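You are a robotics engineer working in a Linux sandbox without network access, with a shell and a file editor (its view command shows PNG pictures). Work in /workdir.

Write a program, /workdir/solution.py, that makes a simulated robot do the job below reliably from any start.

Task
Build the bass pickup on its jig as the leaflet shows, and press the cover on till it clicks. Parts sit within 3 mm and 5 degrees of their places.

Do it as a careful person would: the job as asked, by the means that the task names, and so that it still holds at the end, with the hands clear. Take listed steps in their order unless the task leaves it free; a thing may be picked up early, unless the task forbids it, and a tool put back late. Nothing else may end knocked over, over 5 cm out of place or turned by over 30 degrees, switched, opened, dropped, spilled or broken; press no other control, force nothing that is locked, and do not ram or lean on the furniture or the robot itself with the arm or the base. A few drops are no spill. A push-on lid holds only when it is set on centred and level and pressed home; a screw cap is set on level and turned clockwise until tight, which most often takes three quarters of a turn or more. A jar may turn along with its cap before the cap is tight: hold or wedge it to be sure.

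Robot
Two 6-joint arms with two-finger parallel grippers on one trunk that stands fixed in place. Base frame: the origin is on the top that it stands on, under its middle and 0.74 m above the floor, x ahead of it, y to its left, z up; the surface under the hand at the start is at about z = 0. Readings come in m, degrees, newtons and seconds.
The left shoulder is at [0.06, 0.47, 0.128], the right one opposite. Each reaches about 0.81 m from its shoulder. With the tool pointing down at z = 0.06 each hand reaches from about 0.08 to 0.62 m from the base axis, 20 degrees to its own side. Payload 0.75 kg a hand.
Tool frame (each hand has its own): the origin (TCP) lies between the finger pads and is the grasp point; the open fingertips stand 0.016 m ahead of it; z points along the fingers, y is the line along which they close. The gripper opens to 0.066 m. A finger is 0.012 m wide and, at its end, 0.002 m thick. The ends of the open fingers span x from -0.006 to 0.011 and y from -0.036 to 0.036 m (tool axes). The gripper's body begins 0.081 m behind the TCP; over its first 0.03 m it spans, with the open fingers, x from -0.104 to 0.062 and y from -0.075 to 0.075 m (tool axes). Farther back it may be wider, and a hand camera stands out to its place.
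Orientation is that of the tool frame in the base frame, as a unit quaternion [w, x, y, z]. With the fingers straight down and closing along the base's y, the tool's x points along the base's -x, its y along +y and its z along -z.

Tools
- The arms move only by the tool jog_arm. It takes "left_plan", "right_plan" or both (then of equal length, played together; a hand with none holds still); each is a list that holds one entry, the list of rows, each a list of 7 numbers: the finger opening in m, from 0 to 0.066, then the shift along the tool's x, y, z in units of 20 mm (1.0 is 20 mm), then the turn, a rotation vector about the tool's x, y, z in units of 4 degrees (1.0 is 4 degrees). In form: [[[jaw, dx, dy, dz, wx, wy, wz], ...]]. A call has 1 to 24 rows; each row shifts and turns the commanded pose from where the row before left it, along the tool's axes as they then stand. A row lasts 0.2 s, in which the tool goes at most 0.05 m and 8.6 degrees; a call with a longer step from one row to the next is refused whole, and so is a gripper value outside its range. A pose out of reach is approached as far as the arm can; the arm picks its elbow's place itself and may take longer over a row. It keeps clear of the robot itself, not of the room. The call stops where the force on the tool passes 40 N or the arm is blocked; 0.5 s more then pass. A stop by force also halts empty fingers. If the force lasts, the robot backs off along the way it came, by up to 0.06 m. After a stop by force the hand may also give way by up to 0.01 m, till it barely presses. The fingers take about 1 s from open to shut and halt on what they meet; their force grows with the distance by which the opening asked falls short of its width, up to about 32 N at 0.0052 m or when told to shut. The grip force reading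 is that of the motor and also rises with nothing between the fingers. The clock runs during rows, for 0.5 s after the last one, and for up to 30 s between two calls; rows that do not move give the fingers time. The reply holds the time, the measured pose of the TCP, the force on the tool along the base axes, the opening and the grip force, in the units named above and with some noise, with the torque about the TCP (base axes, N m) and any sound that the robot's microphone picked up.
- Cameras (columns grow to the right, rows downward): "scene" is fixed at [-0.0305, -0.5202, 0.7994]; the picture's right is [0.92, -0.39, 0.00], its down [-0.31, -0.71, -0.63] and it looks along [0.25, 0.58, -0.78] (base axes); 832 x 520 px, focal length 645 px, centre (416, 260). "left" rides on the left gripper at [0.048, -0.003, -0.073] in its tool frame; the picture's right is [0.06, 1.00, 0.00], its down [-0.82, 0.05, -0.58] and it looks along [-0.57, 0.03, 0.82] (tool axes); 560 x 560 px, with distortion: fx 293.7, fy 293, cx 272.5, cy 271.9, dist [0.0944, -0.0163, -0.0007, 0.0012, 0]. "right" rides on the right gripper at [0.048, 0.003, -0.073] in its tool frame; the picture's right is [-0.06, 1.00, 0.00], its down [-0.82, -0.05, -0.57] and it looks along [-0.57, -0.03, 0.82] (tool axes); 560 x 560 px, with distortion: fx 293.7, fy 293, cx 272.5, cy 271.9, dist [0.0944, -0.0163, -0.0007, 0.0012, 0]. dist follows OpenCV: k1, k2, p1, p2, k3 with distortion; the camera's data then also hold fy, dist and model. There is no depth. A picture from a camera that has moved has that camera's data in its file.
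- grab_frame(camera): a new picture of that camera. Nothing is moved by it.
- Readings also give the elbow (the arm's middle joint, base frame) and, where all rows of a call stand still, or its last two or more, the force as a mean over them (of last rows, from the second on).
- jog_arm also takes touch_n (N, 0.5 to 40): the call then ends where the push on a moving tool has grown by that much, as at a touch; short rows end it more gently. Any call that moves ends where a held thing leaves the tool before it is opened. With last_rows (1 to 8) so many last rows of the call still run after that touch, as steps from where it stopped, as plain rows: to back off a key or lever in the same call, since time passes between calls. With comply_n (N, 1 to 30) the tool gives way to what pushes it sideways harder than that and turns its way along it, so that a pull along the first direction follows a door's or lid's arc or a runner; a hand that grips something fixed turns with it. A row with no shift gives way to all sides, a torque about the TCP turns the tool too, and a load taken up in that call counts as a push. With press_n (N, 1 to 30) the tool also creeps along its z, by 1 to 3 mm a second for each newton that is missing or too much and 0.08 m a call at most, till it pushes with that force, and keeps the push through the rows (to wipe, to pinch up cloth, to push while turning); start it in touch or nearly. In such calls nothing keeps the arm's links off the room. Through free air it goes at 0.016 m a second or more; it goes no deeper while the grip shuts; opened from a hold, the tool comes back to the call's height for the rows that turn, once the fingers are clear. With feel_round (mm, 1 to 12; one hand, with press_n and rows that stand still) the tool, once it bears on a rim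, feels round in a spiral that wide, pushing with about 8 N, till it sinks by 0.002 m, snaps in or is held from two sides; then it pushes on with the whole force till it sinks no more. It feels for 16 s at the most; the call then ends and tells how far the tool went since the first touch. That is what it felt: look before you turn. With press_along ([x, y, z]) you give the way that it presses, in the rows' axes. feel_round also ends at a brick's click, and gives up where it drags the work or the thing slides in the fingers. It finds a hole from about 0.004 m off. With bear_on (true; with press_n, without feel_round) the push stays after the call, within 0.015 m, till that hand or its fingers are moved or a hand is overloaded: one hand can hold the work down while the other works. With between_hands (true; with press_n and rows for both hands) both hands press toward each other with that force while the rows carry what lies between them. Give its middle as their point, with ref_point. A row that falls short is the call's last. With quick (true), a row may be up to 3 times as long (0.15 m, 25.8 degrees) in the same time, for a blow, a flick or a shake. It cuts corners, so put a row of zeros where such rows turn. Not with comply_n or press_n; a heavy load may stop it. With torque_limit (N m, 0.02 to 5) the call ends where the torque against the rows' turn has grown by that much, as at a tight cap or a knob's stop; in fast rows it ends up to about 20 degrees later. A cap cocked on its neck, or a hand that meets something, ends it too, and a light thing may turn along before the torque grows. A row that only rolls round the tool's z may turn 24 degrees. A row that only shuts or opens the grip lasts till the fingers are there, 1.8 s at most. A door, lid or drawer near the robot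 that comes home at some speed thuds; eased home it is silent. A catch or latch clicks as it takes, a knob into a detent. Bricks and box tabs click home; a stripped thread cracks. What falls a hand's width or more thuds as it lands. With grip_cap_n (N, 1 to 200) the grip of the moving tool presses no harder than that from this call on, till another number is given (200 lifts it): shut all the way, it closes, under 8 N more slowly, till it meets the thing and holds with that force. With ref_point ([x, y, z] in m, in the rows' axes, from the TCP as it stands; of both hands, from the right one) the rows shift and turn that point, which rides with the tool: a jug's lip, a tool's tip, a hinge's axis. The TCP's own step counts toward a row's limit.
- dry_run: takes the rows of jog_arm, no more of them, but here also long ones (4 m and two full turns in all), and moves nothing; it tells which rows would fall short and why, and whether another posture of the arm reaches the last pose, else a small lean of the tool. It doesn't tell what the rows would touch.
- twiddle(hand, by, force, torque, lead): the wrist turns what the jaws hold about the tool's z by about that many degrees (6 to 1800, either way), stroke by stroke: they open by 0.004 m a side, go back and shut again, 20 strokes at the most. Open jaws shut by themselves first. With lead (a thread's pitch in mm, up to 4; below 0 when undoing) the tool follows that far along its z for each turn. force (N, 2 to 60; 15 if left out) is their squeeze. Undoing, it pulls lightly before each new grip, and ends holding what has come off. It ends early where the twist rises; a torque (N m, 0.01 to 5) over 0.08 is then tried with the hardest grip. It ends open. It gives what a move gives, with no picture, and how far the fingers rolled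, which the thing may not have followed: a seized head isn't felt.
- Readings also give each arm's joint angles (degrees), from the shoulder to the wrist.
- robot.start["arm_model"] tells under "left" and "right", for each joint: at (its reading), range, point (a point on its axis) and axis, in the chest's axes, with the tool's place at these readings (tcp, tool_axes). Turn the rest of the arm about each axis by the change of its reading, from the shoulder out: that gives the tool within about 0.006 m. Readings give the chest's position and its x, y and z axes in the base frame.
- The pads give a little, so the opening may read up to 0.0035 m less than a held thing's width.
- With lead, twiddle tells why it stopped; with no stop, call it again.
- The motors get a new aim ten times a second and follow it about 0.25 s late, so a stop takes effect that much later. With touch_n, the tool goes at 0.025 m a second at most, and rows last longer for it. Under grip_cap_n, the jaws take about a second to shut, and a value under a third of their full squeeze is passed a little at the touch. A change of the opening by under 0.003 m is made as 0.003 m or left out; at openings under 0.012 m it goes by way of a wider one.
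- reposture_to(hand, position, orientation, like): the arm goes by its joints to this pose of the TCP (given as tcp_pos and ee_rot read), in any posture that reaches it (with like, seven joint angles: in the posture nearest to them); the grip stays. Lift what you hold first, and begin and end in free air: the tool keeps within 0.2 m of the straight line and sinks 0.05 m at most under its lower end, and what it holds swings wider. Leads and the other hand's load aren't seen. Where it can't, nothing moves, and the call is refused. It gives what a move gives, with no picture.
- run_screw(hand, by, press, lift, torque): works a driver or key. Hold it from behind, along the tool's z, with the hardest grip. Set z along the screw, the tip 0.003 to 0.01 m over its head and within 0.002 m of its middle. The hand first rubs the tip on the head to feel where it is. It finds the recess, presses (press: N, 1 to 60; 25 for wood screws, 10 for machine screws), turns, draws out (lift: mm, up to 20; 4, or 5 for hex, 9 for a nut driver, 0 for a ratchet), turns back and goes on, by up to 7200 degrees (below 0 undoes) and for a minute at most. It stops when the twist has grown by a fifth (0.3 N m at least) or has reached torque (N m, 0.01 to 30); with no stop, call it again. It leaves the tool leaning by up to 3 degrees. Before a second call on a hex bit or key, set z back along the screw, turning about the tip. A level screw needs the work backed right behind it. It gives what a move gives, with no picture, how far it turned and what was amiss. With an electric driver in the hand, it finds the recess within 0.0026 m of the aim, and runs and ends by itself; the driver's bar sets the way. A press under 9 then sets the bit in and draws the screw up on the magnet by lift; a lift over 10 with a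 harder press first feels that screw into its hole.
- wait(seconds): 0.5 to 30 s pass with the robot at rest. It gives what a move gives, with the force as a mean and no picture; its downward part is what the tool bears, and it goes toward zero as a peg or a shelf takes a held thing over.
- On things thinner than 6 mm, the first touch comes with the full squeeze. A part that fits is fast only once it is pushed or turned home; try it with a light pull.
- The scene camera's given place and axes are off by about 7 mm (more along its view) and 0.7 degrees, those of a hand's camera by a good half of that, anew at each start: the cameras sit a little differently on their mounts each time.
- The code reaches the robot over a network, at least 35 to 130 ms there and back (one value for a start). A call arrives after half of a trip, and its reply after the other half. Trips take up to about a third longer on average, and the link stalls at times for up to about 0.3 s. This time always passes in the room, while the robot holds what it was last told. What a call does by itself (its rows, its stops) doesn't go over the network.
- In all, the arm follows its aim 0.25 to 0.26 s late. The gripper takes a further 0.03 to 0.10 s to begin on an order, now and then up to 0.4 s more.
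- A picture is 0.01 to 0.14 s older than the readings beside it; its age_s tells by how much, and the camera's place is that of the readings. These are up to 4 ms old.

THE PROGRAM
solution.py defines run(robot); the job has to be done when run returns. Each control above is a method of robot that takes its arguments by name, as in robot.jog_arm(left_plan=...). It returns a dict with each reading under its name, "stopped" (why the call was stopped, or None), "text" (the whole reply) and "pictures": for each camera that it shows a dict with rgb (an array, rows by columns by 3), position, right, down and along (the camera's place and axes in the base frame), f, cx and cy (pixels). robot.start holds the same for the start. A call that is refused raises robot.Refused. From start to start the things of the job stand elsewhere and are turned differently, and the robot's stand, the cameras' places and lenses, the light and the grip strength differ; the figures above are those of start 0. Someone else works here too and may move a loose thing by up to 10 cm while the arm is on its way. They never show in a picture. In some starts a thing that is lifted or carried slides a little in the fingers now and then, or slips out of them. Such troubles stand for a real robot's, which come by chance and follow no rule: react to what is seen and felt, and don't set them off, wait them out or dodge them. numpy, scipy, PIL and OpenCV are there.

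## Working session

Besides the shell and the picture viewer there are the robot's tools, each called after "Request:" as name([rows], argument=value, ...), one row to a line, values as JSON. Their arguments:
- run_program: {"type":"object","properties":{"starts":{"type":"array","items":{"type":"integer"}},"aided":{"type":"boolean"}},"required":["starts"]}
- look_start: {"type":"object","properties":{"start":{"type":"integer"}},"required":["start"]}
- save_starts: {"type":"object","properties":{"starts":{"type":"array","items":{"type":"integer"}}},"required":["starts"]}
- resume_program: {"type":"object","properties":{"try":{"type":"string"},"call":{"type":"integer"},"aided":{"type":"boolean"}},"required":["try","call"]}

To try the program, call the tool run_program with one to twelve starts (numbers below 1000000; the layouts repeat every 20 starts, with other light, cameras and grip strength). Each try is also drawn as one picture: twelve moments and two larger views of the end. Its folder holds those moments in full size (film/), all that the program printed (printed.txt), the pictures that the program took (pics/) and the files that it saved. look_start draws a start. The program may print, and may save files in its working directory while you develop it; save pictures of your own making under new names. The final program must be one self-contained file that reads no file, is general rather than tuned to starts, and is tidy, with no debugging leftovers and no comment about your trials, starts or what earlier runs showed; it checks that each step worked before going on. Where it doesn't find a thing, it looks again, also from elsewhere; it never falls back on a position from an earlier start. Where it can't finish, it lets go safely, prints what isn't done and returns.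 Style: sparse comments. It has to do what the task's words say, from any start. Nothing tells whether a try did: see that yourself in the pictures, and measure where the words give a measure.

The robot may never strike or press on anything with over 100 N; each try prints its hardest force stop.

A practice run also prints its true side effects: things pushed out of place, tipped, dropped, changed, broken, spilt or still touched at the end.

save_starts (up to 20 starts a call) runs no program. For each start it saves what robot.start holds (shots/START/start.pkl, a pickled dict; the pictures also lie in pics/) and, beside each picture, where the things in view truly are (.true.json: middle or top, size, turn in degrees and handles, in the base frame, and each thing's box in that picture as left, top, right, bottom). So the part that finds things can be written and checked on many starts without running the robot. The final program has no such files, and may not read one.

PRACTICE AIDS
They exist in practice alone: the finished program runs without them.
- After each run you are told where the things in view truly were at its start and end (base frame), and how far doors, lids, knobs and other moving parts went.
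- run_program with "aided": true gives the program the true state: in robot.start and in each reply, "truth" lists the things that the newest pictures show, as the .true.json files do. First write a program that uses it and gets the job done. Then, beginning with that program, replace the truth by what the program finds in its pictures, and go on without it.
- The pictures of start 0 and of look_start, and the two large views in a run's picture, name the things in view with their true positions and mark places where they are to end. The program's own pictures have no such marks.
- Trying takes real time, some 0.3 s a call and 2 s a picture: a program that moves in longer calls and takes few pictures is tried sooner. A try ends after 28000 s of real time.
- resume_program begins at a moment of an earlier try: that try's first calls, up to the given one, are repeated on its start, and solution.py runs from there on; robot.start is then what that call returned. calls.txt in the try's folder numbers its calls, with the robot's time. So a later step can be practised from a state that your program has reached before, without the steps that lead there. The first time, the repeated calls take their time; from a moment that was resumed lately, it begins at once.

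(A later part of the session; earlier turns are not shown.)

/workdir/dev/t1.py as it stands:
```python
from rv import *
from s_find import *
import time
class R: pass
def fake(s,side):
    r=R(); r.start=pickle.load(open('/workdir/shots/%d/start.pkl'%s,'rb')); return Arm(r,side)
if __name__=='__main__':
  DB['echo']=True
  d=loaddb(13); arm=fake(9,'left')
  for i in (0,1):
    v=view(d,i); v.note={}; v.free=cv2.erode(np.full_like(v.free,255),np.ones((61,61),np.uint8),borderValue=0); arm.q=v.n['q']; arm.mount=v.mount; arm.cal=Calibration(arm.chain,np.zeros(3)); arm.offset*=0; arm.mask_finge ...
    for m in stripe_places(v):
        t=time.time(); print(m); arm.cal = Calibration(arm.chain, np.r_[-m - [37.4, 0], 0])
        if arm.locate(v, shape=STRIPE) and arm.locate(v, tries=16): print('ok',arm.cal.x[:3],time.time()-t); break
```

```bash
cd /workdir/dev; cat s_kin.py s_cal.py s_arm.py
```

```text
from s_geo import *
# ---- kinematics


def swing(axis, a, b):
    """Angle about the axis that takes direction a to direction b."""
    return np.arctan2(axis @ cross(a, b), a @ b - (a @ axis) * (b @ axis))


class Chain:
    """Kinematics of one arm in the base frame."""

    def __init__(self, start, side):
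        model = start["arm_model"][side]
        moving = [i for i, a in enumerate(model["axis"]) if np.any(a)]
        chest = np.array(start["chest position"])
        self.moving, self.zero = moving, np.radians(model["at"])[moving]
        self.range = np.radians(model["range"])[moving]
        self.points = (np.array(model["point"])[moving] + chest) * 1000.0
        self.axes = unit(np.array(model["axis"])[moving])
        u, _, v = np.linalg.svd(np.array(model["tool_axes"]).T)
        self.tool = pose((np.array(model["tcp"]) + chest) * 1000.0, u @ v)
        self.shoulder = self.points[1]
        self.wrist = apply(inv(self.tool), self.points[4])

    def joints(self, q):
        """Tool pose, and each joint's axis and a point on it."""
        R, t, axes, points = np.eye(3), np.zeros(3), np.empty((6, 3)), np.empty((6, 3))
        for j, (a, p, d) in enumerate(zip(self.axes, self.points, q - self.zero)):
            axes[j], points[j] = R @ a, R @ p + t
            R = R @ turn(a * d)
            t = points[j] - R @ p
        return pose(t, R) @ self.tool, axes, points

    def forward(self, q):
        return self.joints(q)[0]

    def load(self, q):
        """Gravity's torque on each joint, up to a factor."""
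        T, axes, points = self.joints(q)
        masses = ((points[2], 0.6, 2), (points[4], 0.5, 3), (apply(T, (0, 0, -105)), 0.7, 6))
        torque = np.zeros(6)
        for at, mass, carried_by in masses:
            torque[:carried_by] -= mass * (cross(at - points, UP) * axes).sum(1)[:carried_by] / 1000.0
        return torque

    def solve(self, T, near):
        """Joint angles of a tool pose, elbow up, or None where it is out of reach."""
        a, p, d = self.axes, self.points, np.zeros(6)
        reach, upper, fore = apply(T, self.wrist) - p[1], p[2] - p[1], p[4] - p[2]
        bend = (reach @ reach - upper @ upper - fore @ fore) / (2 * np.linalg.norm(upper) * np.linalg.norm(fore))
        if abs(bend) > 0.995:
            return None
        now = swing(a[2], upper, fore)
        d[2] = np.sign(now) * np.arccos(bend) - now
        d[0] = swing(a[0], upper + fore, reach)
        R = turn(a[0] * d[0])
        d[1] = swing(a[1], upper + turn(a[2] * d[2]) @ fore, R.T @ reach)
        rest = (R @ turn(a[1] * d[1]) @ turn(a[2] * d[2])).T @ T[:3, :3] @ self.tool[:3, :3].T
        last, now = rest @ a[5], swing(a[4], a[3], a[5])
        d[4] = np.sign(now) * np.arccos(np.clip(a[3] @ last, -1, 1)) - now
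        d[3] = swing(a[3], turn(a[4] * d[4]) @ a[5], last)
        rest = (turn(a[3] * d[3]) @ turn(a[4] * d[4])).T @ rest
        d[5] = swing(a[5], a[4], rest @ a[4])
        q = near + (self.zero + d - near + np.pi) % (2 * np.pi) - np.pi
        got, axes, points = self.joints(q)
        return q + np.linalg.lstsq(twists(axes, points, got[:3, 3]), gap(T, got), rcond=1e-5)[0]


def twists(axes, points, at):
    return np.vstack([cross(axes, at - points).T, axes.T])
from s_kin import *


class Calibration:
    """Where a hand truly is on the board for given joint readings, learnt from its pictures.

    The unknowns are the base's shift, and each joint's zero and give under load.
    """

    def __init__(self, chain, shift):
        self.chain, self.seen = chain, []
        self.first = np.r_[shift, np.zeros(12)]
        sigma = np.r_[30, 30, 2, np.radians([3, 2, 2, 4, 3.5, 3, 0.01, 2, 3, 5, 5, 0.01])]
        self.prior = np.diag(1 / sigma ** 2)
        self.x, self.cov = self.first.copy(), np.diag(sigma ** 2)

    def model(self, q):
        """The tool's pose and how it moves with each unknown."""
        x, load = self.x, self.chain.load(q)
        T, axes, points = self.chain.joints(q + x[3:9] + x[9:] * load)
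        J = twists(axes, points, T[:3, 3])
        return pose(T[:3, 3] + x[:3], T[:3, :3]), np.hstack([np.eye(6)[:, :3], J, J * load])

    def readings(self, T, near):
        """The joint readings that put the tool at T."""
        true = self.chain.solve(pose(T[:3, 3] - self.x[:3], T[:3, :3]), near)
        if true is None:
            return None
        return true - self.x[3:9] - self.x[9:] * self.chain.load(true - self.x[3:9])

    def learn(self, q, T, info):
        self.seen = self.seen[:20] + self.seen[20:][-25:] + [(q, T, np.linalg.inv(info + spread(300, 60)))]
        for _ in range(2 if len(self.seen) < 6 else 1):
            H, b = self.prior.copy(), self.prior @ (self.first - self.x)
            for q, T, cov in self.seen:
                guess, J = self.model(q)
                W, r = np.linalg.inv(cov + self.play(J)), gap(T, guess)
                W = W / max(1.0, r @ W @ r / 12)
                H += J.T @ W @ J
                b += J.T @ W @ r
            self.x += np.linalg.solve(H, b)
        self.cov = np.linalg.inv(H)

    def play(self, J):
        return J[:, 3:9] @ J[:, 3:9].T * np.radians(0.06) ** 2 + np.linalg.inv(spread(0.2, 0.08))

    def predict(self, q):
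        T, J = self.model(q)
        return T, J @ self.cov @ J.T + self.play(J)
from s_cal import *
from s_shapes import *
from dbg import *  #DBG
# ---- arms

WAIST_LIMIT = np.radians(76.3)
SAG = np.radians([0, -1.7, -1.8, 0, 0, 0])
FRICTION = np.radians([0.3, 0.52, 0.33, 0.15, 0.15, 0.2])


class Trouble(Exception):
    """A step that went wrong and may be tried again."""


def lever(p):
    """Takes a nudge about the point p to the same motion about the origin."""
    A = np.eye(6)
    A[:3, 3:] = cross(p, np.eye(3)).T
    return A


class Arm:
    """One arm with its camera. Poses are those of the tool in the board frame."""

    def __init__(self, robot, side):
        self.robot, self.side, self.chain = robot, side, Chain(robot.start, side)
        self.mount = inv(self.chain.tool) @ View(robot.start["pictures"][side]).read
        self.cal, self.offset = Calibration(self.chain, np.zeros(3)), np.zeros(6)
        self.read(robot.start)
        self.lag = np.c_[SAG, FRICTION, np.zeros(6)]
        self.lag_cov = np.tile(np.diag(np.radians([0.3, 0.15, 0.1]) ** 2), (6, 1, 1))
        self.jaw, self.command, self.synced, self.parked = 66.0, self.command_for(self.q, self.q), False, False

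    def read(self, reply):
        w, x, y, z = reply[self.side + "_ee_rot"]
        T = pose(np.array(reply[self.side + "_tcp_pos"]) * 1000.0, Rotation.from_quat([x, y, z, w]).as_matrix())
        rough = np.radians(reply[self.side + "_joint angles"])[self.chain.moving]
        exact = self.chain.solve(T, rough)
        self.q = rough if exact is None or np.abs(exact - rough).max() > 0.02 else exact
        self.width, self.reply = reply[self.side + "_grip_width"] * 1000.0, reply

    @property
    def pose(self):
        return nudge(self.cal.model(self.q)[0], self.offset)

    def joints_for(self, T):
        return self.cal.readings(nudge(T, -self.offset), self.chain.zero * [1, 1, 1, 0, 1, 0])

    def sync(self):
        """Makes the commanded pose known again."""
        T = self.chain.forward(self.command)
        x, y, z, w = Rotation.from_matrix(T[:3, :3]).as_quat().tolist()
        like = np.zeros(7)
        like[self.chain.moving] = np.degrees(self.command)
        self.read(self.robot.reposture_to(hand=self.side, position=(T[:3, 3] / 1000).tolist(),
                                          orientation=[w, x, y, z], like=like.tolist()))
        self.synced = True
        note_move(self, "sync")  #DBG

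    def send(self, commands, **options):
        """Plays joint commands, one a row. Tells whether all of them ran."""
        rows, last = [], self.chain.forward(self.command)
        for q in commands:
            T = self.chain.forward(np.r_[min(q[0], WAIST_LIMIT), q[1:]])
            step = inv(last) @ T
            rows.append([self.jaw / 1000, *(step[:3, 3] / 20).tolist(), *(np.degrees(rotvec(step[:3, :3])) / 4).tolist()])
            last = T
        for k in range(0, len(rows), 24):
            reply = self.robot.jog_arm(**{self.side + "_plan": [rows[k:k + 24]]}, **options)
            self.read(reply)
            q = commands[min(k + 23, len(rows) - 1)]
            self.command = np.r_[min(q[0], WAIST_LIMIT), q[1:]]
            note_move(self, options)  #DBG
            if reply["stopped"] or any("out of reach" in key for key in reply):
                log("STOP", self.side, reply["stopped"], [v for k, v in reply.items() if "out of reach" in k])  #DBG
                self.command, self.synced = self.q.copy(), False
                return False
        return True

    def glide(self, corners, mm=35.0, degrees=7.0, rest=1, **options):
        """Plays a path of joint commands in rows no longer than given."""
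        commands, last = [], self.command
        for q in corners:
            d = gap(self.chain.forward(q), self.chain.forward(last))
            n = int(max(np.linalg.norm(d[:3]) / mm, np.degrees(np.linalg.norm(d[3:])) / degrees, np.degrees(np.abs(q - last).max()) / degrees)) + 1
            commands += [last + (q - last) * (k + 1) / n for k in range(n)]
            last = q
        return self.send(commands + [last] * rest, **options)

    def command_for(self, q, coming_from):
        """The command that makes the joints come to rest at q against gravity and friction."""
        way = np.clip((q - coming_from) / np.radians(0.15), -1, 1)
        return q + (self.lag * np.c_[self.chain.load(q), way, np.ones(6)]).sum(1)

    def learn_lag(self, moved):
        """Refines sag and friction from a free move whose last stretch turned the joints so far."""
        terms = np.c_[self.chain.load(self.q), np.sign(moved), np.ones(6)]
        for j in np.flatnonzero(np.abs(moved) > np.radians(0.25)):
            h, P = terms[j], self.lag_cov[j]
            miss = self.command[j] - self.q[j] - h @ self.lag[j]
            gain = P @ h / (h @ P @ h + np.radians(0.17) ** 2)
            self.lag[j] += gain * np.clip(miss, -0.007, 0.007)
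            P += np.diag([0, 0, np.radians(0.02) ** 2]) - np.outer(gain, h @ P)

    def route(self, start, end):
        """Joint readings along a way on which the wrist goes straight and the fingertips rise evenly."""
        ends = [self.chain.forward(q) for q in (start, end)]
        a, b = (np.r_[apply(T, self.chain.wrist)[:2], apply(T, TIP)[2]] for T in ends)
        n = int(max(np.linalg.norm(b - a) / 30, np.degrees(np.abs(end - start).max()) / 6.5)) + 1
        way = []
        for t in np.arange(1, n + 1) / n:
            q = start + (end - start) * t
            R = self.chain.forward(q)[:3, :3]
            straight = self.chain.solve(pose(a + (b - a) * t - np.r_[R[:2] @ self.chain.wrist, R[2] @ TIP], R), q)
            way.append(q if straight is None else straight)
        return way

    def move(self, *poses, mm=35.0, rest=1, jaw=None, free=True):
        self.jaw = self.jaw if jaw is None else jaw
        commands, last = [], self.q
        for T in poses:
            commands += commands[-1:]
            goal = self.joints_for(T)
            if goal is None:
                raise Trouble("a pose is out of reach")
            for q in self.route(last, goal):
                commands.append(self.command_for(q, last))
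                moved, last = q - last, q
        if not self.glide(commands, mm, rest=rest):
            raise Trouble("the %s arm was stopped" % self.side)
        if free:
            self.learn_lag(moved)

    def settle(self, T, side=0.8, height=1.0, tries=6, points=(TIP,)):
        """Aims again until these points of the tool are near enough to where T has them."""
        for _ in range(tries):
            d = apply(T, points) - apply(self.pose, points)
            log("   settle", d.ravel())  #DBG
            if np.hypot(d[:, 0], d[:, 1]).max() < side and np.abs(d[:, 2]).max() < height:
                return True
            self.move(T, mm=6.0, rest=0)
        return False

    def grip(self, opening, **options):
        self.jaw = opening
        self.send([self.command] * 2, **options)

    def picture(self):
        view = View(self.robot.grab_frame(camera=self.side)["pictures"][self.side])
        note_picture(self, view)  #DBG
        return view

    def find_fingers(self, view):
        """Learns how the camera sits on its mount from the fingers' dark outline."""
        view, outline, shape, best = copy.copy(view), copy.copy(view), fingers_shape(self.width), None
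        grey = view.img.max(2)
        outline.img = np.dstack([np.maximum(grey, 1.4 * np.percentile(grey[len(grey) // 2:], 25) + 5)] * 3)
        view.T = outline.T = self.mount
        ray = unit(TIP - self.mount[:3, 3])
        for depth in (0, -7, 7, -14, 14, -21, 21):
            for aside in (0, -5, 5):
                found = fit(outline, shape, pose(), spread(6, 0.3), 25, start=pose(ray * depth + [0, aside, 0]))
                found = fit(view, shape, pose(), spread(6, 0.3), 4, start=found.T)
                best = found if best is None or found.score > best.score else best
            if best.score > 0.93:
                break
        log(self.side, "fingers", best.score, gap(inv(best.T) @ self.mount, self.mount) * DEG)  #DBG
        if best.score > 0.82:
            self.mount = inv(best.T) @ self.mount
        return best.score > 0.82

    def mask_fingers(self, view):
        hidden, view.whole = np.zeros_like(view.free), view.free.copy()
        for side in (-1, 1):
            for points in (FINGER, KNUCKLE):
                uv = view.pixels(apply(inv(self.mount), finger(points, side, self.width)))
                cv2.fillPoly(hidden, [np.round(np.clip(uv, -5000, 5000)).astype(np.int32)], 255)
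        view.free[cv2.dilate(hidden, np.ones((7, 7), np.uint8)) > 0] = 0

    def locate(self, view, blockers=(), tries=1, shape=BOARD):
        """Finds where the picture was taken from by the board's edges, and learns from it. Returns how well they match."""
        tool, cov = self.cal.predict(self.q)
        view.T, A = tool @ self.mount, lever(tool[:3, 3])
        cov = A @ cov @ A.T
        doubt = np.sqrt(np.trace(cov[3:, 3:])) * view.f
        rng, best = np.random.default_rng(0), None
        for k in range(tries):
            start = nudge(pose(), np.linalg.cholesky(cov) @ rng.normal(size=6) * (0.7 if k else 0))
            found = fit(view, shape, pose(), np.linalg.inv(cov), np.clip(3 * doubt, 5, 25), blockers, start)
            best = found if best is None or found.score * found.count > best.score * best.count else best
        good = best.score > 0.5 and best.count > 40
        if good:
            view.T = inv(best.T) @ view.T
            self.cal.learn(self.q, inv(best.T) @ tool, A.T @ best.info @ A)
        self.offset = gap(view.T @ inv(self.mount), self.cal.model(self.q)[0])
        log("  look", self.side, view.name, round(best.score, 2), best.count, gap(view.T @ inv(self.mount), tool) * DEG)  #DBG
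        note_pose(view)  #DBG
        return best.score * good

    def look(self, blockers=(), tries=1):
        view = self.picture()
        self.mask_fingers(view)
        view.located = self.locate(view, blockers, tries)
        return view
```

```bash
cd /workdir/dev; cat s_plan.py s_find.py
```

```text
from s_arm import *
# ---- parts and the room round them

DOWN = np.diag([-1.0, 1.0, -1.0])


class Part:
    """A part of the pickup at pose T in the board frame."""

    SHAPES = {"baseplate": [PLATE], "magnet": [MAGNET], "coil": [COIL, WHOLE_COIL], "pole": [POLE, LYING_POLE], "cover": [COVER]}
    SIZES = {"baseplate": (22.5, 43.4, 3.45), "magnet": (5.5, 34.1, 2.4), "coil": (10.9, 42.0, 6.15),
             "pole": (4.75, 4.75, 10.0), "cover": (25.5, 46.5, 9.6)}

    def __init__(self, kind, T):
        self.kind, self.T, self.score, self.staged = kind, T, 0.0, False
        self.half = np.array(self.SIZES[kind])

    @property
    def centre(self):
        return apply(self.T, UP * self.half[2])

    @property
    def upright(self):
        return abs(self.T[2, 2]) > 0.7

    @property
    def shape(self):
        return self.SHAPES[self.kind][0 if self.upright else -1]

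    @property
    def box(self):
        return self.T, self.half * [-1, -1.3 if self.kind == "baseplate" else -1, 0], self.half * [1, 1.3 if self.kind == "baseplate" else 1, 2]

    def stance(self):
        """A frame under the part's middle with z up and y along its length, and its half sizes there."""
        up = int(np.abs(self.T[2, :3]).argmax())
        across, along = sorted({0, 1, 2} - {up}, key=lambda k: self.half[k])
        y, z = self.T[:3, along], self.T[:3, up] * np.sign(self.T[2, up])
        return pose(self.centre - z * self.half[up], np.c_[cross(y, z), y, z]), self.half[[across, along, up]]

    def lay(self, T):
        """Takes a new pose; parts with two like faces are counted the right way up."""
        self.T = T
        if self.kind == "pole" and not self.upright:
            y = unit(T[:3, 2] * [-1, -1, 0])
            self.T = pose(self.centre, np.c_[cross(y, UP), y, UP]) @ pose((0, 10, 0), rot("x", 90))
        elif T[2, 2] < -0.7 and self.kind in ("pole", "coil", "magnet"):
            self.T = T @ pose(UP * 2 * self.half[2], rot("y", 180))

    def blocks(self):
        """Upright blocks (pose of the top's middle, half sizes, rounding) that hold the part."""
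        F, half = self.stance()
        if self.kind == "baseplate":
            boxes = PLATE.boxes + [(np.array([x, y, 0]) - 1.2, np.array([x + 1.2, y + 1.2, PIN_TOP])) for x in ROWS for y in (-38, 38)]
            return [(F @ pose(np.r_[(a + b)[:2] / 2, b[2]]), (b - a)[:2] / 2, 0.0) for a, b in boxes]
        rounding = {"pole": 4.75, "coil": 7.0, "cover": 4.0}.get(self.kind, 0.0) * self.upright
        return [(F @ pose(UP * 2 * half[2]), half[:2] - rounding, rounding)]


def block(x, y, hx, hy, top, rounding=0.0):
    return pose((x, y, top)), np.array([hx, hy]) - rounding, rounding


SURFACES = [block(0, 0, 2000, 2000, 0), block(25.35, 0, 115, 280, BOARD_TOP), block(0, 0, 45, 75, JIG_TOP),
            block(-24.8, -189.25, 38.1, 71.3, 20.55, 5)]
FITTINGS = [block(0, y, 1.9, 1.9, JIG_TOP + 7.5, 1.9) for y in (-51.1, 51.1)]
FITTINGS += [block(x, y + d, hx, 3.5, z) for (x, y, z), hx, span in zip(RESTS.values(), (20, 10), (26, 20)) for d in (-span, span)]
ROBOT = [(0, 0, 52, 100), (-35, 0, 50, 400)] + [(50, y, r, top) for y in (-470, 470) for r, top in ((105, 30), (60, 190))]


def ground(xy):
    """Height of the mat, board, jig or rack under these points."""
    x, y = xy[..., 0], xy[..., 1]
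    return np.max([T[2, 3] * (abs(x - T[0, 3]) < half[0] + r) * (abs(y - T[1, 3]) < half[1] + r) for T, half, r in SURFACES], 0)


def finger_points():
    rows = []
    for h in (0, 2.5, 5, 8, 12, 16, 21, 27, 34, 43, 56):
        for x in np.linspace(-1.2 - 0.363 * h, 8.8 + 0.2 * h, 3 + int(h / 14)):
            rows += [(x, y, 16 - h) for y in np.linspace(0.1 * h, 2 + 0.44 * h, 2 + int(h / 22))]
    return np.array(rows)


def body_points():
    corners = np.array([(62, 0), (62, 45), (35, 75), (-45, 75), (-104, 40), (-104, 0)], float)
    rim = np.vstack([np.linspace(a, b, 4)[:-1] for a, b in zip(corners, corners[1:])] + [corners[-1:]])
    rim = np.vstack([rim, rim * [1, -1]])
    layers = ((1.0, -81), (0.6, -81), (1.0, -125), (0.55, -200))
    return np.vstack([np.c_[rim * scale, np.full(len(rim), z)] for scale, z in layers] + [[(62, y, -62) for y in (-22, 0, 22)]])


FINGER_POINTS, BODY_POINTS = finger_points(), body_points()


class Room:
    """What a hand has to keep clear of."""

    def __init__(self, parts, leaflet, trunk):
        blocks = SURFACES + FITTINGS + [b for part in parts for b in part.blocks()]
        self.top = max(T[2, 3] + np.abs(T[2, :2]) @ (half + r) for T, half, r in blocks)
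        blocks += [block(trunk[0] + x, trunk[1] + y, r, r, top, r) for x, y, r, top in ROBOT]
        self.back = np.array([inv(b[0]) for b in blocks])
        self.half, self.rounding = np.array([b[1] for b in blocks]), np.array([b[2] for b in blocks])
        self.leaflet = inv(leaflet)

    def beside(self, P, headroom):
        """Least distance sideways from the points to anything that they don't pass over."""
        local = P @ self.back[:, :3, :3].transpose(0, 2, 1) + self.back[:, None, :3, 3]
        b, p = np.nonzero(local[..., 2] < headroom)
        out = np.abs(local[b, p, :2]) - self.half[b]
        near = np.linalg.norm(np.maximum(out, 0), axis=1) + np.minimum(out.max(1, initial=-99), 0) - self.rounding[b]
        face = apply(self.leaflet, P)
        before = -face[(np.abs(face[:, 1]) < 225) & (face[:, 2] < 310), 0]
        return min(near.min(initial=99), before.min(initial=99))

    def clearance(self, T, opening):
        """Room round the hand at pose T; its body needs more than its fingers."""
        F = FINGER_POINTS + [0, opening / 2, 0]
        F, body = np.vstack([F, F * [1, -1, 1]]), apply(T, BODY_POINTS)
        fingers = self.beside(apply(T, F), 0.4 + 0.06 * (16 - F[:, 2]))
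        return min(fingers, self.beside(body, 6.0) - 3)


def strain(arm, T):
    """How near a pose is to the arm's limits: 0 is easy, infinity is out of reach."""
    q = arm.joints_for(T)
    if q is None:
        return np.inf
    stretch = np.linalg.norm(apply(arm.chain.forward(q), arm.chain.wrist) - arm.chain.shoulder)
    spare = np.r_[np.degrees(np.minimum(q - arm.chain.range[:, 0], arm.chain.range[:, 1] - q)) / 4 - 1,
                  np.degrees(WAIST_LIMIT - q[0]) * 2 - 0.6, (594 - stretch) / 6, (stretch - 170) / 20,
                  np.degrees(q[4]) / 8 - 1.5, 8 - np.degrees(abs(q[3])) / 12]
    return np.inf if spare.min() < 0 else float((np.maximum(1 - spare / 3, 0) ** 2).sum())


def hand_at(tip, heading, pitch=0.0, roll=0.0):
    """Tool pose with the fingertips at a point and the camera looking toward the heading."""
    R = rot("z", heading) @ DOWN @ rot("y", pitch) @ rot("x", roll)
    return pose(np.asarray(tip, float) - R @ TIP, R)


def outward(arm, point):
    """The heading from the arm's shoulder to a point."""
    d = np.asarray(point)[:2] - (arm.chain.shoulder + arm.cal.x[:3])[:2]
    return np.degrees(np.arctan2(d[1], d[0]))


def viewpoint(arm, room, point, distance, twist=0.0):
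    """A pose whose picture shows the point clear of the fingers, and its cost."""
    best = (np.inf, None)
    choices = sorted((abs(turned) / 40 + np.hypot(pitch, roll) / 10, turned, pitch, roll) for turned in (0, -40, 40, -80, 80)
                     for pitch in (0, -12, 12, -24, 24) for roll in (0, -8, 8, -16, 16, -26, 26, -36, 36))
    for cost, turned, pitch, roll in choices:
        if cost >= best[0]:
            break
        T = hand_at(point, outward(arm, point) + twist + turned, pitch, roll) @ pose((0, 0, -distance))
        cost += strain(arm, T)
        if cost < best[0] and room.clearance(T, 66) > 12:
            best = (cost, T)
    return best


# ---- choosing a grasp

# How far below a part's top the fingertips go, the best first
DEPTHS = {"baseplate": (5.2, 3.8, 2.8), "magnet": (3.6, 2.8), "coil": (6.5, 3.7), "cover": (9.0, 6.0)}
# How high over its seat a part first meets what guides it, and how high it may be let go
ENTRY = {"baseplate": (7.5, 4.2), "magnet": (4.8, 1.6), "coil": (6.3, 4.3), "pole": (17.1, 10.0), "cover": (17.5, 9.0)}
HOVER = 42.0


def grasps(part):
    """Ways to hold a part, the plainest first: cost, tool pose, and what tells the grasp apart in the hand."""
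    F, (hx, _, hz) = part.stance()
    standing = part.kind == "pole" and part.upright
    if standing:
        choices = range(0, 360, 15), (0, -9, 9, -18, 18, -27, 27, -36, 36, -45), (0,), (0,), (9.0, 6.0)
    elif part.kind == "pole":
        choices = (90, 270), (0, -9, 9, -18, 18, -26, 26, -33, -38, -44, 36), (0, -7, 7, -14, 14), (0, -4, 4, -7, 7), (8.0, 6.7)
    else:
        choices = (90, 270), (0, -7, 7, -14, 14, -21, 21, -28, 28), (0, -4, 4, -8, 8, -12, 12, -17, 17), (0, -11, 11), DEPTHS[part.kind]
    table = np.array(list(itertools.product(*choices)), float)
    heading, pitch, roll, shift, depth = table.T
    R = F[:3, :3] @ Rotation.from_euler("ZYX", np.c_[heading, 180 + pitch, roll], degrees=True).as_matrix()
    height = 2 * hz - depth - hx * np.sin(np.radians(abs(roll))) + 2.5 * np.sin(np.radians(abs(pitch)))
    at = apply(F, np.c_[0 * shift, shift, height]) - R @ TIP
    cost = 0.3 * (depth.max() - depth) + abs(roll) / 4 + abs(shift) / 12 + abs(pitch) / 25 + np.maximum(pitch, 0) / 20
    cost += (np.degrees(np.arccos(np.minimum(-R[:, 2, 2], 1))) / 25) ** 2
    return ((cost[k], pose(at[k], R[k]), tuple(table[k, int(standing):])) for k in np.argsort(cost, kind="stable"))


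def likenesses(part, T):
    """The poses in which a part looks as it does at T."""
    middle = pose(UP * part.half[2])
    turns = [rot("z", a) for a in range(0, 360, 15 if part.kind == "pole" and abs(T[2, 2]) > 0.7 else 180)]
    if part.kind == "pole":
        turns = [R @ rot("x", a) for R in turns for a in (0, 180)]
    return [T @ middle @ pose(R=R) @ inv(middle) for R in turns]


def twisted(arm, T):
    return (angle(unit(-T[:3, 0] * [1, 1, 0]), rot("z", outward(arm, T[:3, 3]))[:, 0]) / 110) ** 2


def awkward(arm, T):
    """Cost of working at a tool pose and of hovering over it."""
    cost = strain(arm, T)
    return cost if cost == np.inf else max(cost, strain(arm, raised(T, HOVER)))


def landing(arm, room, part, hold, goals, limit=np.inf):
    """The best goal for a held part: cost, its pose, and the height at which the fingers stop."""
    best, opening = (limit, None, None), 2 * part.stance()[1][0] + 7
    tools = [(cost, goal, highest, goal @ inv(hold)) for cost, goal, highest in goals]
    tools = [(cost + twisted(arm, T), goal, highest, T) for cost, goal, highest, T in tools if T[2, 2] < -0.55]
    for cost, goal, highest, T in sorted(tools, key=lambda option: option[0]):
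        if cost > best[0] - 0.3:
            break
        if room.clearance(raised(T, highest), opening) < 1.2 or (cost := cost + awkward(arm, T)) > best[0] - 0.3:
            continue
        for stop in np.linspace(0, highest, 9):
            spare = room.clearance(raised(T, stop), opening)
            if spare >= 1.2:
                best = min(best, (cost + max(0, 3 - spare) / 3 + 0.3 * stop / highest, goal, stop), key=lambda option: option[0])
                break
    return best


class Plan:
    def __init__(self, cost, arm=None, hold=None, opening=None, goal=None):
        self.cost, self.arm, self.hold, self.opening, self.goal = cost, arm, hold, opening, goal


def plan_move(arms, room, part, goals, shunned=(), limit=14.0):
    """The best way to take a part to one of the goals, each a cost, a pose and a height to let go from."""
    best, landings, width = Plan(limit), {}, 2 * part.stance()[1][0]
    for base, T, key in grasps(part):
        if base >= best.cost - 0.3:
            break
        gaps = None
        for arm in arms:
            cost = base + 0.3 * arm.parked + sum(side == arm.side and np.linalg.norm(gap(T, S) * [1, 1, 1, 60, 60, 60]) < 14 for side, S in shunned)
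            cost += twisted(arm, T) + landings.get((arm.side, key), (0,))[0]
            if cost >= best.cost or cost + (here := awkward(arm, T)) >= best.cost:
                continue
            if gaps is None:
                gaps = [(min(room.clearance(T, width + 2 * g), g - 1), g) for g in (6.0, 3.5)]
            spare, g = max(gaps)
            if spare < 0.8:
                break
            hold = inv(T) @ part.T
            if (arm.side, key) not in landings:
                landings[arm.side, key] = landing(arm, room, part, hold, goals, best.cost - base)
                cost += landings[arm.side, key][0]
            cost += here + max(0, 4 - spare) / 1.5
            if cost < best.cost and landings[arm.side, key][1] is not None:
                best = Plan(cost, arm, hold, min(width + 2 * g, 66), landings[arm.side, key][1])
    return best if best.arm else None
from s_plan import *
# ---- finding things


def stripe_places(view):
    """Places where the middle of the jig's red stripe may be, the likeliest first."""
    r, g, b = np.moveaxis(view.img, 2, 0)
    red = ((r - g > 0.3 * r) & (np.abs(g - b) < 0.2 * r) & (r > 50) & (view.free > 0)).astype(np.uint8)
    count, labels = cv2.connectedComponents(cv2.morphologyEx(red, cv2.MORPH_CLOSE, np.ones((7, 7), np.uint8)))
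    places = []
    for k in range(1, count):
        uv = np.argwhere(labels == k)[:, ::-1]
        P = view.on_plane(uv, JIG_TOP)[:, :2].astype(np.float32)
        middle, sides, _ = cv2.minAreaRect(P)
        if len(uv) > 80 and min(sides) < 25 and 35 < np.ptp(P[:, 1]) < 200:
            hidden = max(140 - max(sides), 0) / 2
            places += [(-len(uv), middle[0], middle[1] + d) for d in ((-hidden, hidden) if hidden > 8 else (0,))]
    return [np.array(place[1:]) for place in sorted(places)[:5]]


def find_leaflet(views):
    guess = LEAFLET_PLACE
    fits = [fit(views, LEAFLET, guess, spread([15, 50, 0.5], [0.3, 1, 4]), 25, [(BOARD, pose())], nudge(guess, np.r_[0, y, 0, 0, 0, 0]))
            for y in (-80, -50, -20, 10, 40)]
    best = max(fits, key=lambda found: found.score)
    return best.T if best.score > 0.5 else nudge(guess, np.r_[-15, 0, 0, 0, 0, 0])


def unmasked(view, boxes, margin=1):
    """Where the picture is free of these boxes, each a pose with its low and high corner."""
    hidden = np.zeros_like(view.free)
    for T, low, high in boxes:
        grid = np.stack(np.meshgrid(*np.linspace(low, high, 5).T), -1).reshape(-1, 3)
        C = apply(inv(view.T) @ T, grid)
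        uv = np.clip(view.pixels(C[C[:, 2] > 10]), -5000, 5000).astype(np.int32)
        if len(uv) > 2:
            cv2.fillConvexPoly(hidden, cv2.convexHull(uv), 255)
    return view.free & ~cv2.dilate(hidden, np.ones((2 * margin + 1,) * 2, np.uint8))


class Chart:
    """The direction of edges at a given height, seen from above and averaged over views."""

    def __init__(self, views, masks, low, high, z, step):
        self.low, self.step = np.array(low, float), step
        X, Y = np.meshgrid(*(np.arange(a, b, step) for a, b in zip(low, high)), indexing="ij")
        self.P = np.dstack([X, Y, np.full_like(X, z, float)])
        self.field, self.weight = np.zeros(X.shape + (2,), np.float32), np.zeros(X.shape, np.float32)
        for view, mask in zip(views, masks):
            ray = (view.T[:3, 3] - self.P).astype(np.float32)
            far = np.linalg.norm(ray, axis=2)
            C = -ray @ view.T[:3, :3].astype(np.float32)
            uv = view.pixels(C).astype(np.float32)
            seen = (view.sample(mask, uv) > 250) & (C[..., 2] > 10)
            weight = cv2.erode(seen.astype(np.float32), np.ones((3, 3))) * (ray[..., 2] / far) ** 4 / np.maximum(far / 220, 1) ** 2
            shrink = step * view.f / (view.T[2, 3] - z)
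            img = view.sample(cv2.GaussianBlur(view.img, (0, 0), 0.4 * shrink), uv)
            gx, gy = (cv2.Sobel(img, -1, *d, scale=1 / 8) for d in ((0, 1), (1, 0)))
            xx, yy, xy = ((a * b).sum(2) for a, b in ((gx, gx), (gy, gy), (gx, gy)))
            level = (1.5 + 0.02 * img.mean(2)) ** 2
            self.field += np.dstack([xx - yy, 2 * xy]) * (weight / (xx + yy + level))[..., None]
            self.weight += weight
        self.field /= self.weight[..., None] + 0.08

    def scores(self, outline, yaw):
        """How well the edges (rows of x, y, their direction and weight) match at each place."""
        xy = outline[:, :2] @ rot("z", yaw)[:2, :2].T / self.step
        n = int(np.abs(xy).max()) + 2
        normal = 2 * (outline[:, 2] + np.radians(yaw + 90))
        total = 0
        for k, wave in enumerate((np.cos, np.sin)):
            kernel = np.zeros((2 * n + 1, 2 * n + 1), np.float32)
            np.add.at(kernel, tuple(np.round(xy + n).astype(int).T), wave(normal) * outline[:, 3])
            total = total + cv2.filter2D(self.field[..., k], -1, kernel, borderType=cv2.BORDER_CONSTANT)
        return total / outline[outline[:, 3] > 0, 3].sum()

    def peaks(self, outline, yaws, allowed, least, apart):
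        stack = np.array([self.scores(outline, yaw) for yaw in yaws])
        best = stack.max(0) * allowed
        top = (best > least) & (best >= cv2.dilate(best, np.ones((int(apart / self.step) | 1,) * 2)))
        return [(float(best[i, j]), self.P[i, j], yaws[stack[:, i, j].argmax()]) for i, j in np.argwhere(top)]


def outline_of(shape, above):
    D = shape.data[shape.data[:, 2] > above]
    return np.c_[D[:, :2], np.arctan2(D[:, 4], D[:, 3]), np.ones(len(D))]


def box_outline(hx, hy):
    """A long box, whose sides must not go on beyond its ends."""
    s = Shape(1.0)
    s.rect((0, 0, 0), hx, hy)
    beyond = [(x, i * (hy + d), np.pi / 2, -1) for x in (-hx, hx) for i in (-1, 1) for d in np.arange(3, 3 + hy / 2)]
    return np.vstack([outline_of(s, -1), beyond])


# Ways to lie: kind, turn, height of the middle and of the outline, the outline, the chart's step, the yaws, the least match
LIES = [("cover", np.eye(3), 9.6, 19.2, outline_of(COVER, 19), 2.0, np.arange(0, 180, 5), 0.25),
        ("baseplate", np.eye(3), 3.45, 6.6, outline_of(PLATE, 1), 2.0, np.arange(0, 180, 4), 0.25),
        ("coil", np.eye(3), 6.15, 12.3, outline_of(COIL, 12), 1.5, np.arange(0, 180, 4), 0.25),
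        ("coil", rot("y", 90), 10.9, 21.8, box_outline(6.1, 39), 1.5, np.arange(0, 180, 4), 0.3),
        ("magnet", np.eye(3), 2.4, 4.75, box_outline(5.5, 34), 1.5, np.arange(0, 180, 4), 0.35),
        ("pole", np.eye(3), 10.0, 19.6, outline_of(POLE, 19), 0.8, [0], 0.36),
        ("pole", rot("x", 90), 4.75, 7.5, box_outline(3.2, 10), 1.0, np.arange(0, 180, 12), 0.54)]
COUNTS = {"baseplate": 1, "magnet": 1, "coil": 2, "pole": 8, "cover": 1}
LEVELS = (0.0, BOARD_TOP, 20.55, JIG_TOP)
MARKS = [(pose((-37.4, 0, JIG_TOP)), (-5, -71, 0), (5, 71, 1))]
MARKS += [(T, (*-(half + r), -8), (*(half + r), 0)) for T, half, r in FITTINGS]


def blockers(parts, but=None):
    return [(BOARD, pose())] + [(part.shape, part.T) for part in parts if part is not but]


def best_views(views, point):
    def appeal(view):
        ray = view.T[:3, 3] - point
        return view.clear(view.project(point)) * ray[2] ** 2 / np.linalg.norm(ray) ** 3

    return [view for view in sorted(views, key=appeal)[-3:] if appeal(view) > 0.25 * max(map(appeal, views))]


def measure(views, part, others, reach=6.0, doubt=4.0):
    """Fits a part's pose: resting level where it is thought to be, or else tipped."""
    def attempt(prior, start=None):
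        return fit(views, part.shape, part.T, prior, reach, others, start)

    views = best_views(views, part.centre)
    level = np.abs(part.T[2, :3]).max() > 0.999
    best = attempt(spread([doubt, doubt, 0.25], [0.25, 0.25, 2 * doubt]) if level else spread([doubt, doubt, 1.5], [2, 2, 2 * doubt]))
    if part.kind != "pole" and best.score < 0.8:
        for tip in ((0, 0), (12, 0), (-12, 0), (0, 12), (0, -12)):
            R = turn(np.radians([*tip, 0]))
            found = attempt(spread(6, 9), pose(part.centre + R @ (part.T[:3, 3] - part.centre), R @ part.T[:3, :3]))
            best = found if found.score > best.score + (0.1 if level else 0.02) else best
    for view in views:  #DBG
        note_item(view, part.shape, best.T)  #DBG
    return best


def colour_fits(views, part):
    """Whether the part's top is lighter than a hole, as dark as the magnet, or as red as a coil's winding."""
    F, half = part.stance()
    P = apply(F, [(0, y, 2 * half[2]) for y in np.linspace(-0.7, 0.7, 9) * half[1]])
    colours = [view.sample(view.img, view.project(P)[None])[0] / np.median(view.img[view.free > 0]) for view in views]
    r, g, b = np.median(np.vstack(colours), 0) if colours else (1, 1, 1)
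    part.colour = np.array([r, g, b])  #DBG
    if part.kind == "pole":
        return b > 0.62
    return max(r, g, b) < 0.95 if part.kind == "magnet" else part.kind != "coil" or part.upright or r > 1.45 * g


def overlap(a, b):
    F, half = b.stance()
    return (np.abs(apply(inv(F), a.centre) - UP * half[2]) < half + [3, 3, 1]).all()


def detect(views, known, scenery, low=(-210, -400), high=(280, 330), levels=LEVELS[:2]):
    """Parts that the views show besides the known ones."""
    found = []
    for kind, R, middle, top, outline, step, yaws, least in LIES:
        have = [part for part in known + found if part.kind == kind]
        if kind != "pole" and sum(part.score > 0.7 for part in have) >= COUNTS[kind]:
            continue
        masks = [unmasked(view, scenery + MARKS + [part.box for part in known + found]) for view in views]
        peaks = []
        for level in levels:
            chart = Chart(views, masks, low, high, level + top, step)
            allowed = (ground(chart.P) == level).astype(np.uint8)
            for hole in RACK_HOLES if level == BOARD_TOP and kind == "pole" else ():
                cv2.circle(allowed, np.round((hole - low) / step).astype(int)[::-1].tolist(), 2, 1, -1)
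            allowed = cv2.dilate(allowed, np.ones((5, 5), np.uint8))
            peaks += [(*peak, level) for peak in chart.peaks(outline, yaws, allowed, least, 9 if kind == "pole" else 25)]
        for match, at, yaw, level in sorted(peaks, key=lambda peak: -peak[0])[:24 if kind == "pole" else 6]:
            part = Part(kind, pose(np.r_[at[:2], level + middle], rot("z", yaw) @ R) @ pose(-UP * Part.SIZES[kind][2]))
            if not any(overlap(part, other) for other in known + found):
                fitted = measure(views, part, blockers(known + found))
                part.T, part.score, part.match = fitted.T, fitted.score, match
                if fitted.score > 0.5 and colour_fits(best_views(views, part.centre), part) and not any(overlap(part, other) for other in known + found):
                    found.append(part)
    return found
```

```bash
cd /workdir/dev; cat rv.py t13.py t8.py lay.py; ls ../runs; ls ../runs/018*
```

```text
"""view loader for db.pkl"""
from s_arm import *
import s_shapes as SH, glob, sys
from sheet import sheet
from vis import draw, rectify
def rundir(n):
    n=str(n).split('_'); return sorted(glob.glob('/workdir/runs/%03d_start%s'%(int(n[0]),n[1] if n[1:] else '*')))[0]
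def loaddb(n): return pickle.load(open(rundir(n)+'/db.pkl','rb'))
def view(d,i):
    n=d['views'][i]; v=View(dict(rgb=cv2.imdecode(n['jpg'],1),f=n['f'],cx=n['c'][0],cy=n['c'][1],right=[1,0,0],down=[0,1,0],along=[0,0,1],position=[0,0,0]))
    if n['T'] is not None: v.T=n['T']; v.free=cv2.imdecode(n['free'],0)
    v.n=n; v.name='v%d'%i; v.mount=n['mount']; return v
def show(d,ids,cols=3,S=1,crop=None,over=True,out='/workdir/dev/a.png'):
    ims=[]
    for i in ids:
        v=view(d,i); im=draw(v,[(getattr(SH,k),T) for k,T in v.n['items']] if over else [],S)
        if crop: im=im[int(crop[2]*S):int(crop[3]*S),int(crop[0]*S):int(crop[1]*S)]
        ims.append(im)
    sheet(ims,out,cols,labels=list(ids))
if __name__=='__main__':
    a=sys.argv; o=dict(x.split('=') for x in a[2:] if '=' in x)
    show(loaddb(a[1]),[int(x) for x in a[2:] if '=' not in x],int(o.get('c',3)),float(o.get('s',1)),eval(o.get('crop','None')),int(o.get('o',1)))
from rv import *
d=loaddb(sys.argv[1]); ims=[]; lab=[]
want=sys.argv[2]; lo,hi=map(float,sys.argv[3:5]); over=int(sys.argv[5]) if sys.argv[5:] else 0
for i,n in enumerate(d['views']):
    if not lo<n['t']<hi: continue
    for k,T in n['items']:
        if k==want:
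            v=view(d,i); c=v.project(apply(T,(0,0,14))); S=4
            if k=='WHOLE_POLE': v.free[:]=255
            im=draw(v,[(getattr(SH,k),T)] if over else [],S); x,y=(int(a*S) for a in c); im=cv2.copyMakeBorder(im,200,200,200,200,0)
            ims.append(im[y+200-150:y+200+150,x+200-120:x+200+120]); lab.append(i)
sheet(ims[:32],'a.png',8,labels=lab[:32])
from t1 import *
from lay import things
from s_job import *
KIND={'pickup cover':'cover','pickup baseplate':'baseplate','pickup coil':'coil','bar magnet':'magnet','pole piece':'pole'}
def fakejob(s):
    r=R(); r.start=pickle.load(open('/workdir/shots/%d/start.pkl'%s,'rb')); job=Job(r)
    T=things(s); p=[t for t in T if t['name']=='pickup baseplate'][0]; j=np.array(p['centre'])*1000-[-45,205,0]; j[2]=0
    for a in job.arms: a.cal=Calibration(a.chain,-j)
    for t in T:
        if 'centre' not in t: continue
        c=np.array(t['centre'])*1000-j
        if 'leaf' in t['name']: job.leaflet=nudge(LEAFLET_PLACE,np.r_[c[0]-286,c[1],0,0,0,np.radians(t['yaw']+90)])
        if t['name'] not in KIND: continue
        k=KIND[t['name']]; h=Part.SIZES[k][2]; Rm=rot('z',t['yaw']+90)
        if k in RESTS: P=Part(k,pose(RESTS[k]))
        elif t['tilt']>80 and k=='pole':
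            Rm=rot('z',90 if abs(c[1])<282 else 0)@rot('x',90); P=Part(k,pose(np.r_[c[:2],4.75],Rm)@pose(-UP*h)); P.lay(P.T)
        elif t['tilt']>80: P=Part(k,pose(np.r_[c[:2],10.9],Rm@rot('y',90))@pose(-UP*h))
        else:
            if t['tilt']>3: Rm=(rot('x',t['tilt']) if c[1]<-262 else rot('y',t['tilt'] if c[0]>0 else -t['tilt']))@Rm
            else: c[2]=h+(13 if c[2]-h>6 else 0)
            P=Part(k,pose(c,Rm)@pose(-UP*h))
        job.parts.append(P)
    return job,j
if __name__=='__main__':
  for s in map(int,sys.argv[1:]):
    job,j=fakejob(s); print('==',s,j[:2],len(job.parts))
    for n in range(25):
        seat=next((x for x in SEATS if not job.occupant(x)),None)
        if seat is None: break
        t=time.time()
        try: part,plan,goals=job.choose(seat)
        except Trouble as e: print('   FAIL',e,[p.centre for p in job.loose() if p.kind==seat.kind],'%.1fs'%(time.time()-t)); break
        T=part.T@inv(plan.hold); key=np.array(next(k for c,G,k in grasps(part) if np.allclose(G,T,atol=1e-4)))
        c,g,stop=landing(plan.arm,job.room(part),part,plan.hold,goals)
        line='  %-5s %s%-12s %s cost %.1f key %s open %.0f -> %s stop %.1f %.1fs'%(part.kind[:5],' ' if part.upright else '_',np.round(part.centre[:2]).astype(int),plan.arm.side[0],plan.cost,key,plan.opening,np.round(g[:3,3]).astype(int),stop,time.time()-t)
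        if plan.cost>2.2 or g[2,3]<30 or time.time()-t>2: print(line)
        part.lay(g); part.staged=True
        if part.kind=='coil' and not part.upright: part.T=pose(np.r_[part.centre[:2],13],part.stance()[0][:3,:3])
        for a in job.arms: a.parked=a is not plan.arm
import json,glob,numpy as np,cv2
def things(s):
    out=[]
    for f in sorted(glob.glob('/workdir/shots/%d/pics/000_*.true.json'%s)):
        for t in json.load(open(f))['things']:
            if not any(o['name']==t['name'] and np.allclose(o['centre'],t['centre'],atol=1e-4) for o in out): out.append(t)
    return out
if __name__=='__main__':
    from sheet import sheet
    ims=[]
    for s in range(20):
        T=things(s); im=np.full((330,480,3),255,np.uint8); k=0.48
        P=lambda x,y:(int(240-y*k),int(300-x*k))
        for t in [t for t in T if 'size' in t and 'yaw' in t]:
            c=np.array(t['centre'])*1000; sz=np.array(t['size'])*1000; a=np.radians(t['yaw']); n=t['name']
            R=np.array([[np.cos(a),-np.sin(a)],[np.sin(a),np.cos(a)]])
            pts=np.array([P(*(c[:2]+R@(sz[:2]/2*[i,j]))) for i,j in((1,1),(1,-1),(-1,-1),(-1,1))])
            col={'pole piece':(0,0,255),'pickup coil':(200,120,0),'pickup cover':(0,0,0)}.get(n,(150,150,150))
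            if t['tilt']>5: col=(255,0,0)
            cv2.polylines(im,[pts],True,col,1)
        for y in(470,-470): cv2.circle(im,P(60,y),30,(0,160,0),1)
        cv2.circle(im,P(0,0),3,(0,160,0),1)
        ims.append(im)
        print(s,sum(t['name']=='pole piece' for t in T),sum(t['name']=='pickup coil' for t in T),sum(t['name']=='pickup cover' for t in T),sorted({t['name'] for t in T if not t['name'].startswith(('pickup','pole','bar','bass'))}))
    sheet(ims[:12],'a.png',4); sheet(ims[12:],'b.png',4,labels=list(range(12,20)))
002_start0
003_start0
004_start0
005_start0
006_start0
007_start0
008_start0
009_start0
010_start0
011_start0
012_start9
013_start9
014_start9
015_start22
015_start23
015_start24
015_start25
015_start26
015_start27
015_start30
015_start33
015_start34
015_start36
016_start0
017_start0
018_start0
calls.txt
db.pkl
dbg.txt
film
film.png
pics
printed.txt
solution.py
```

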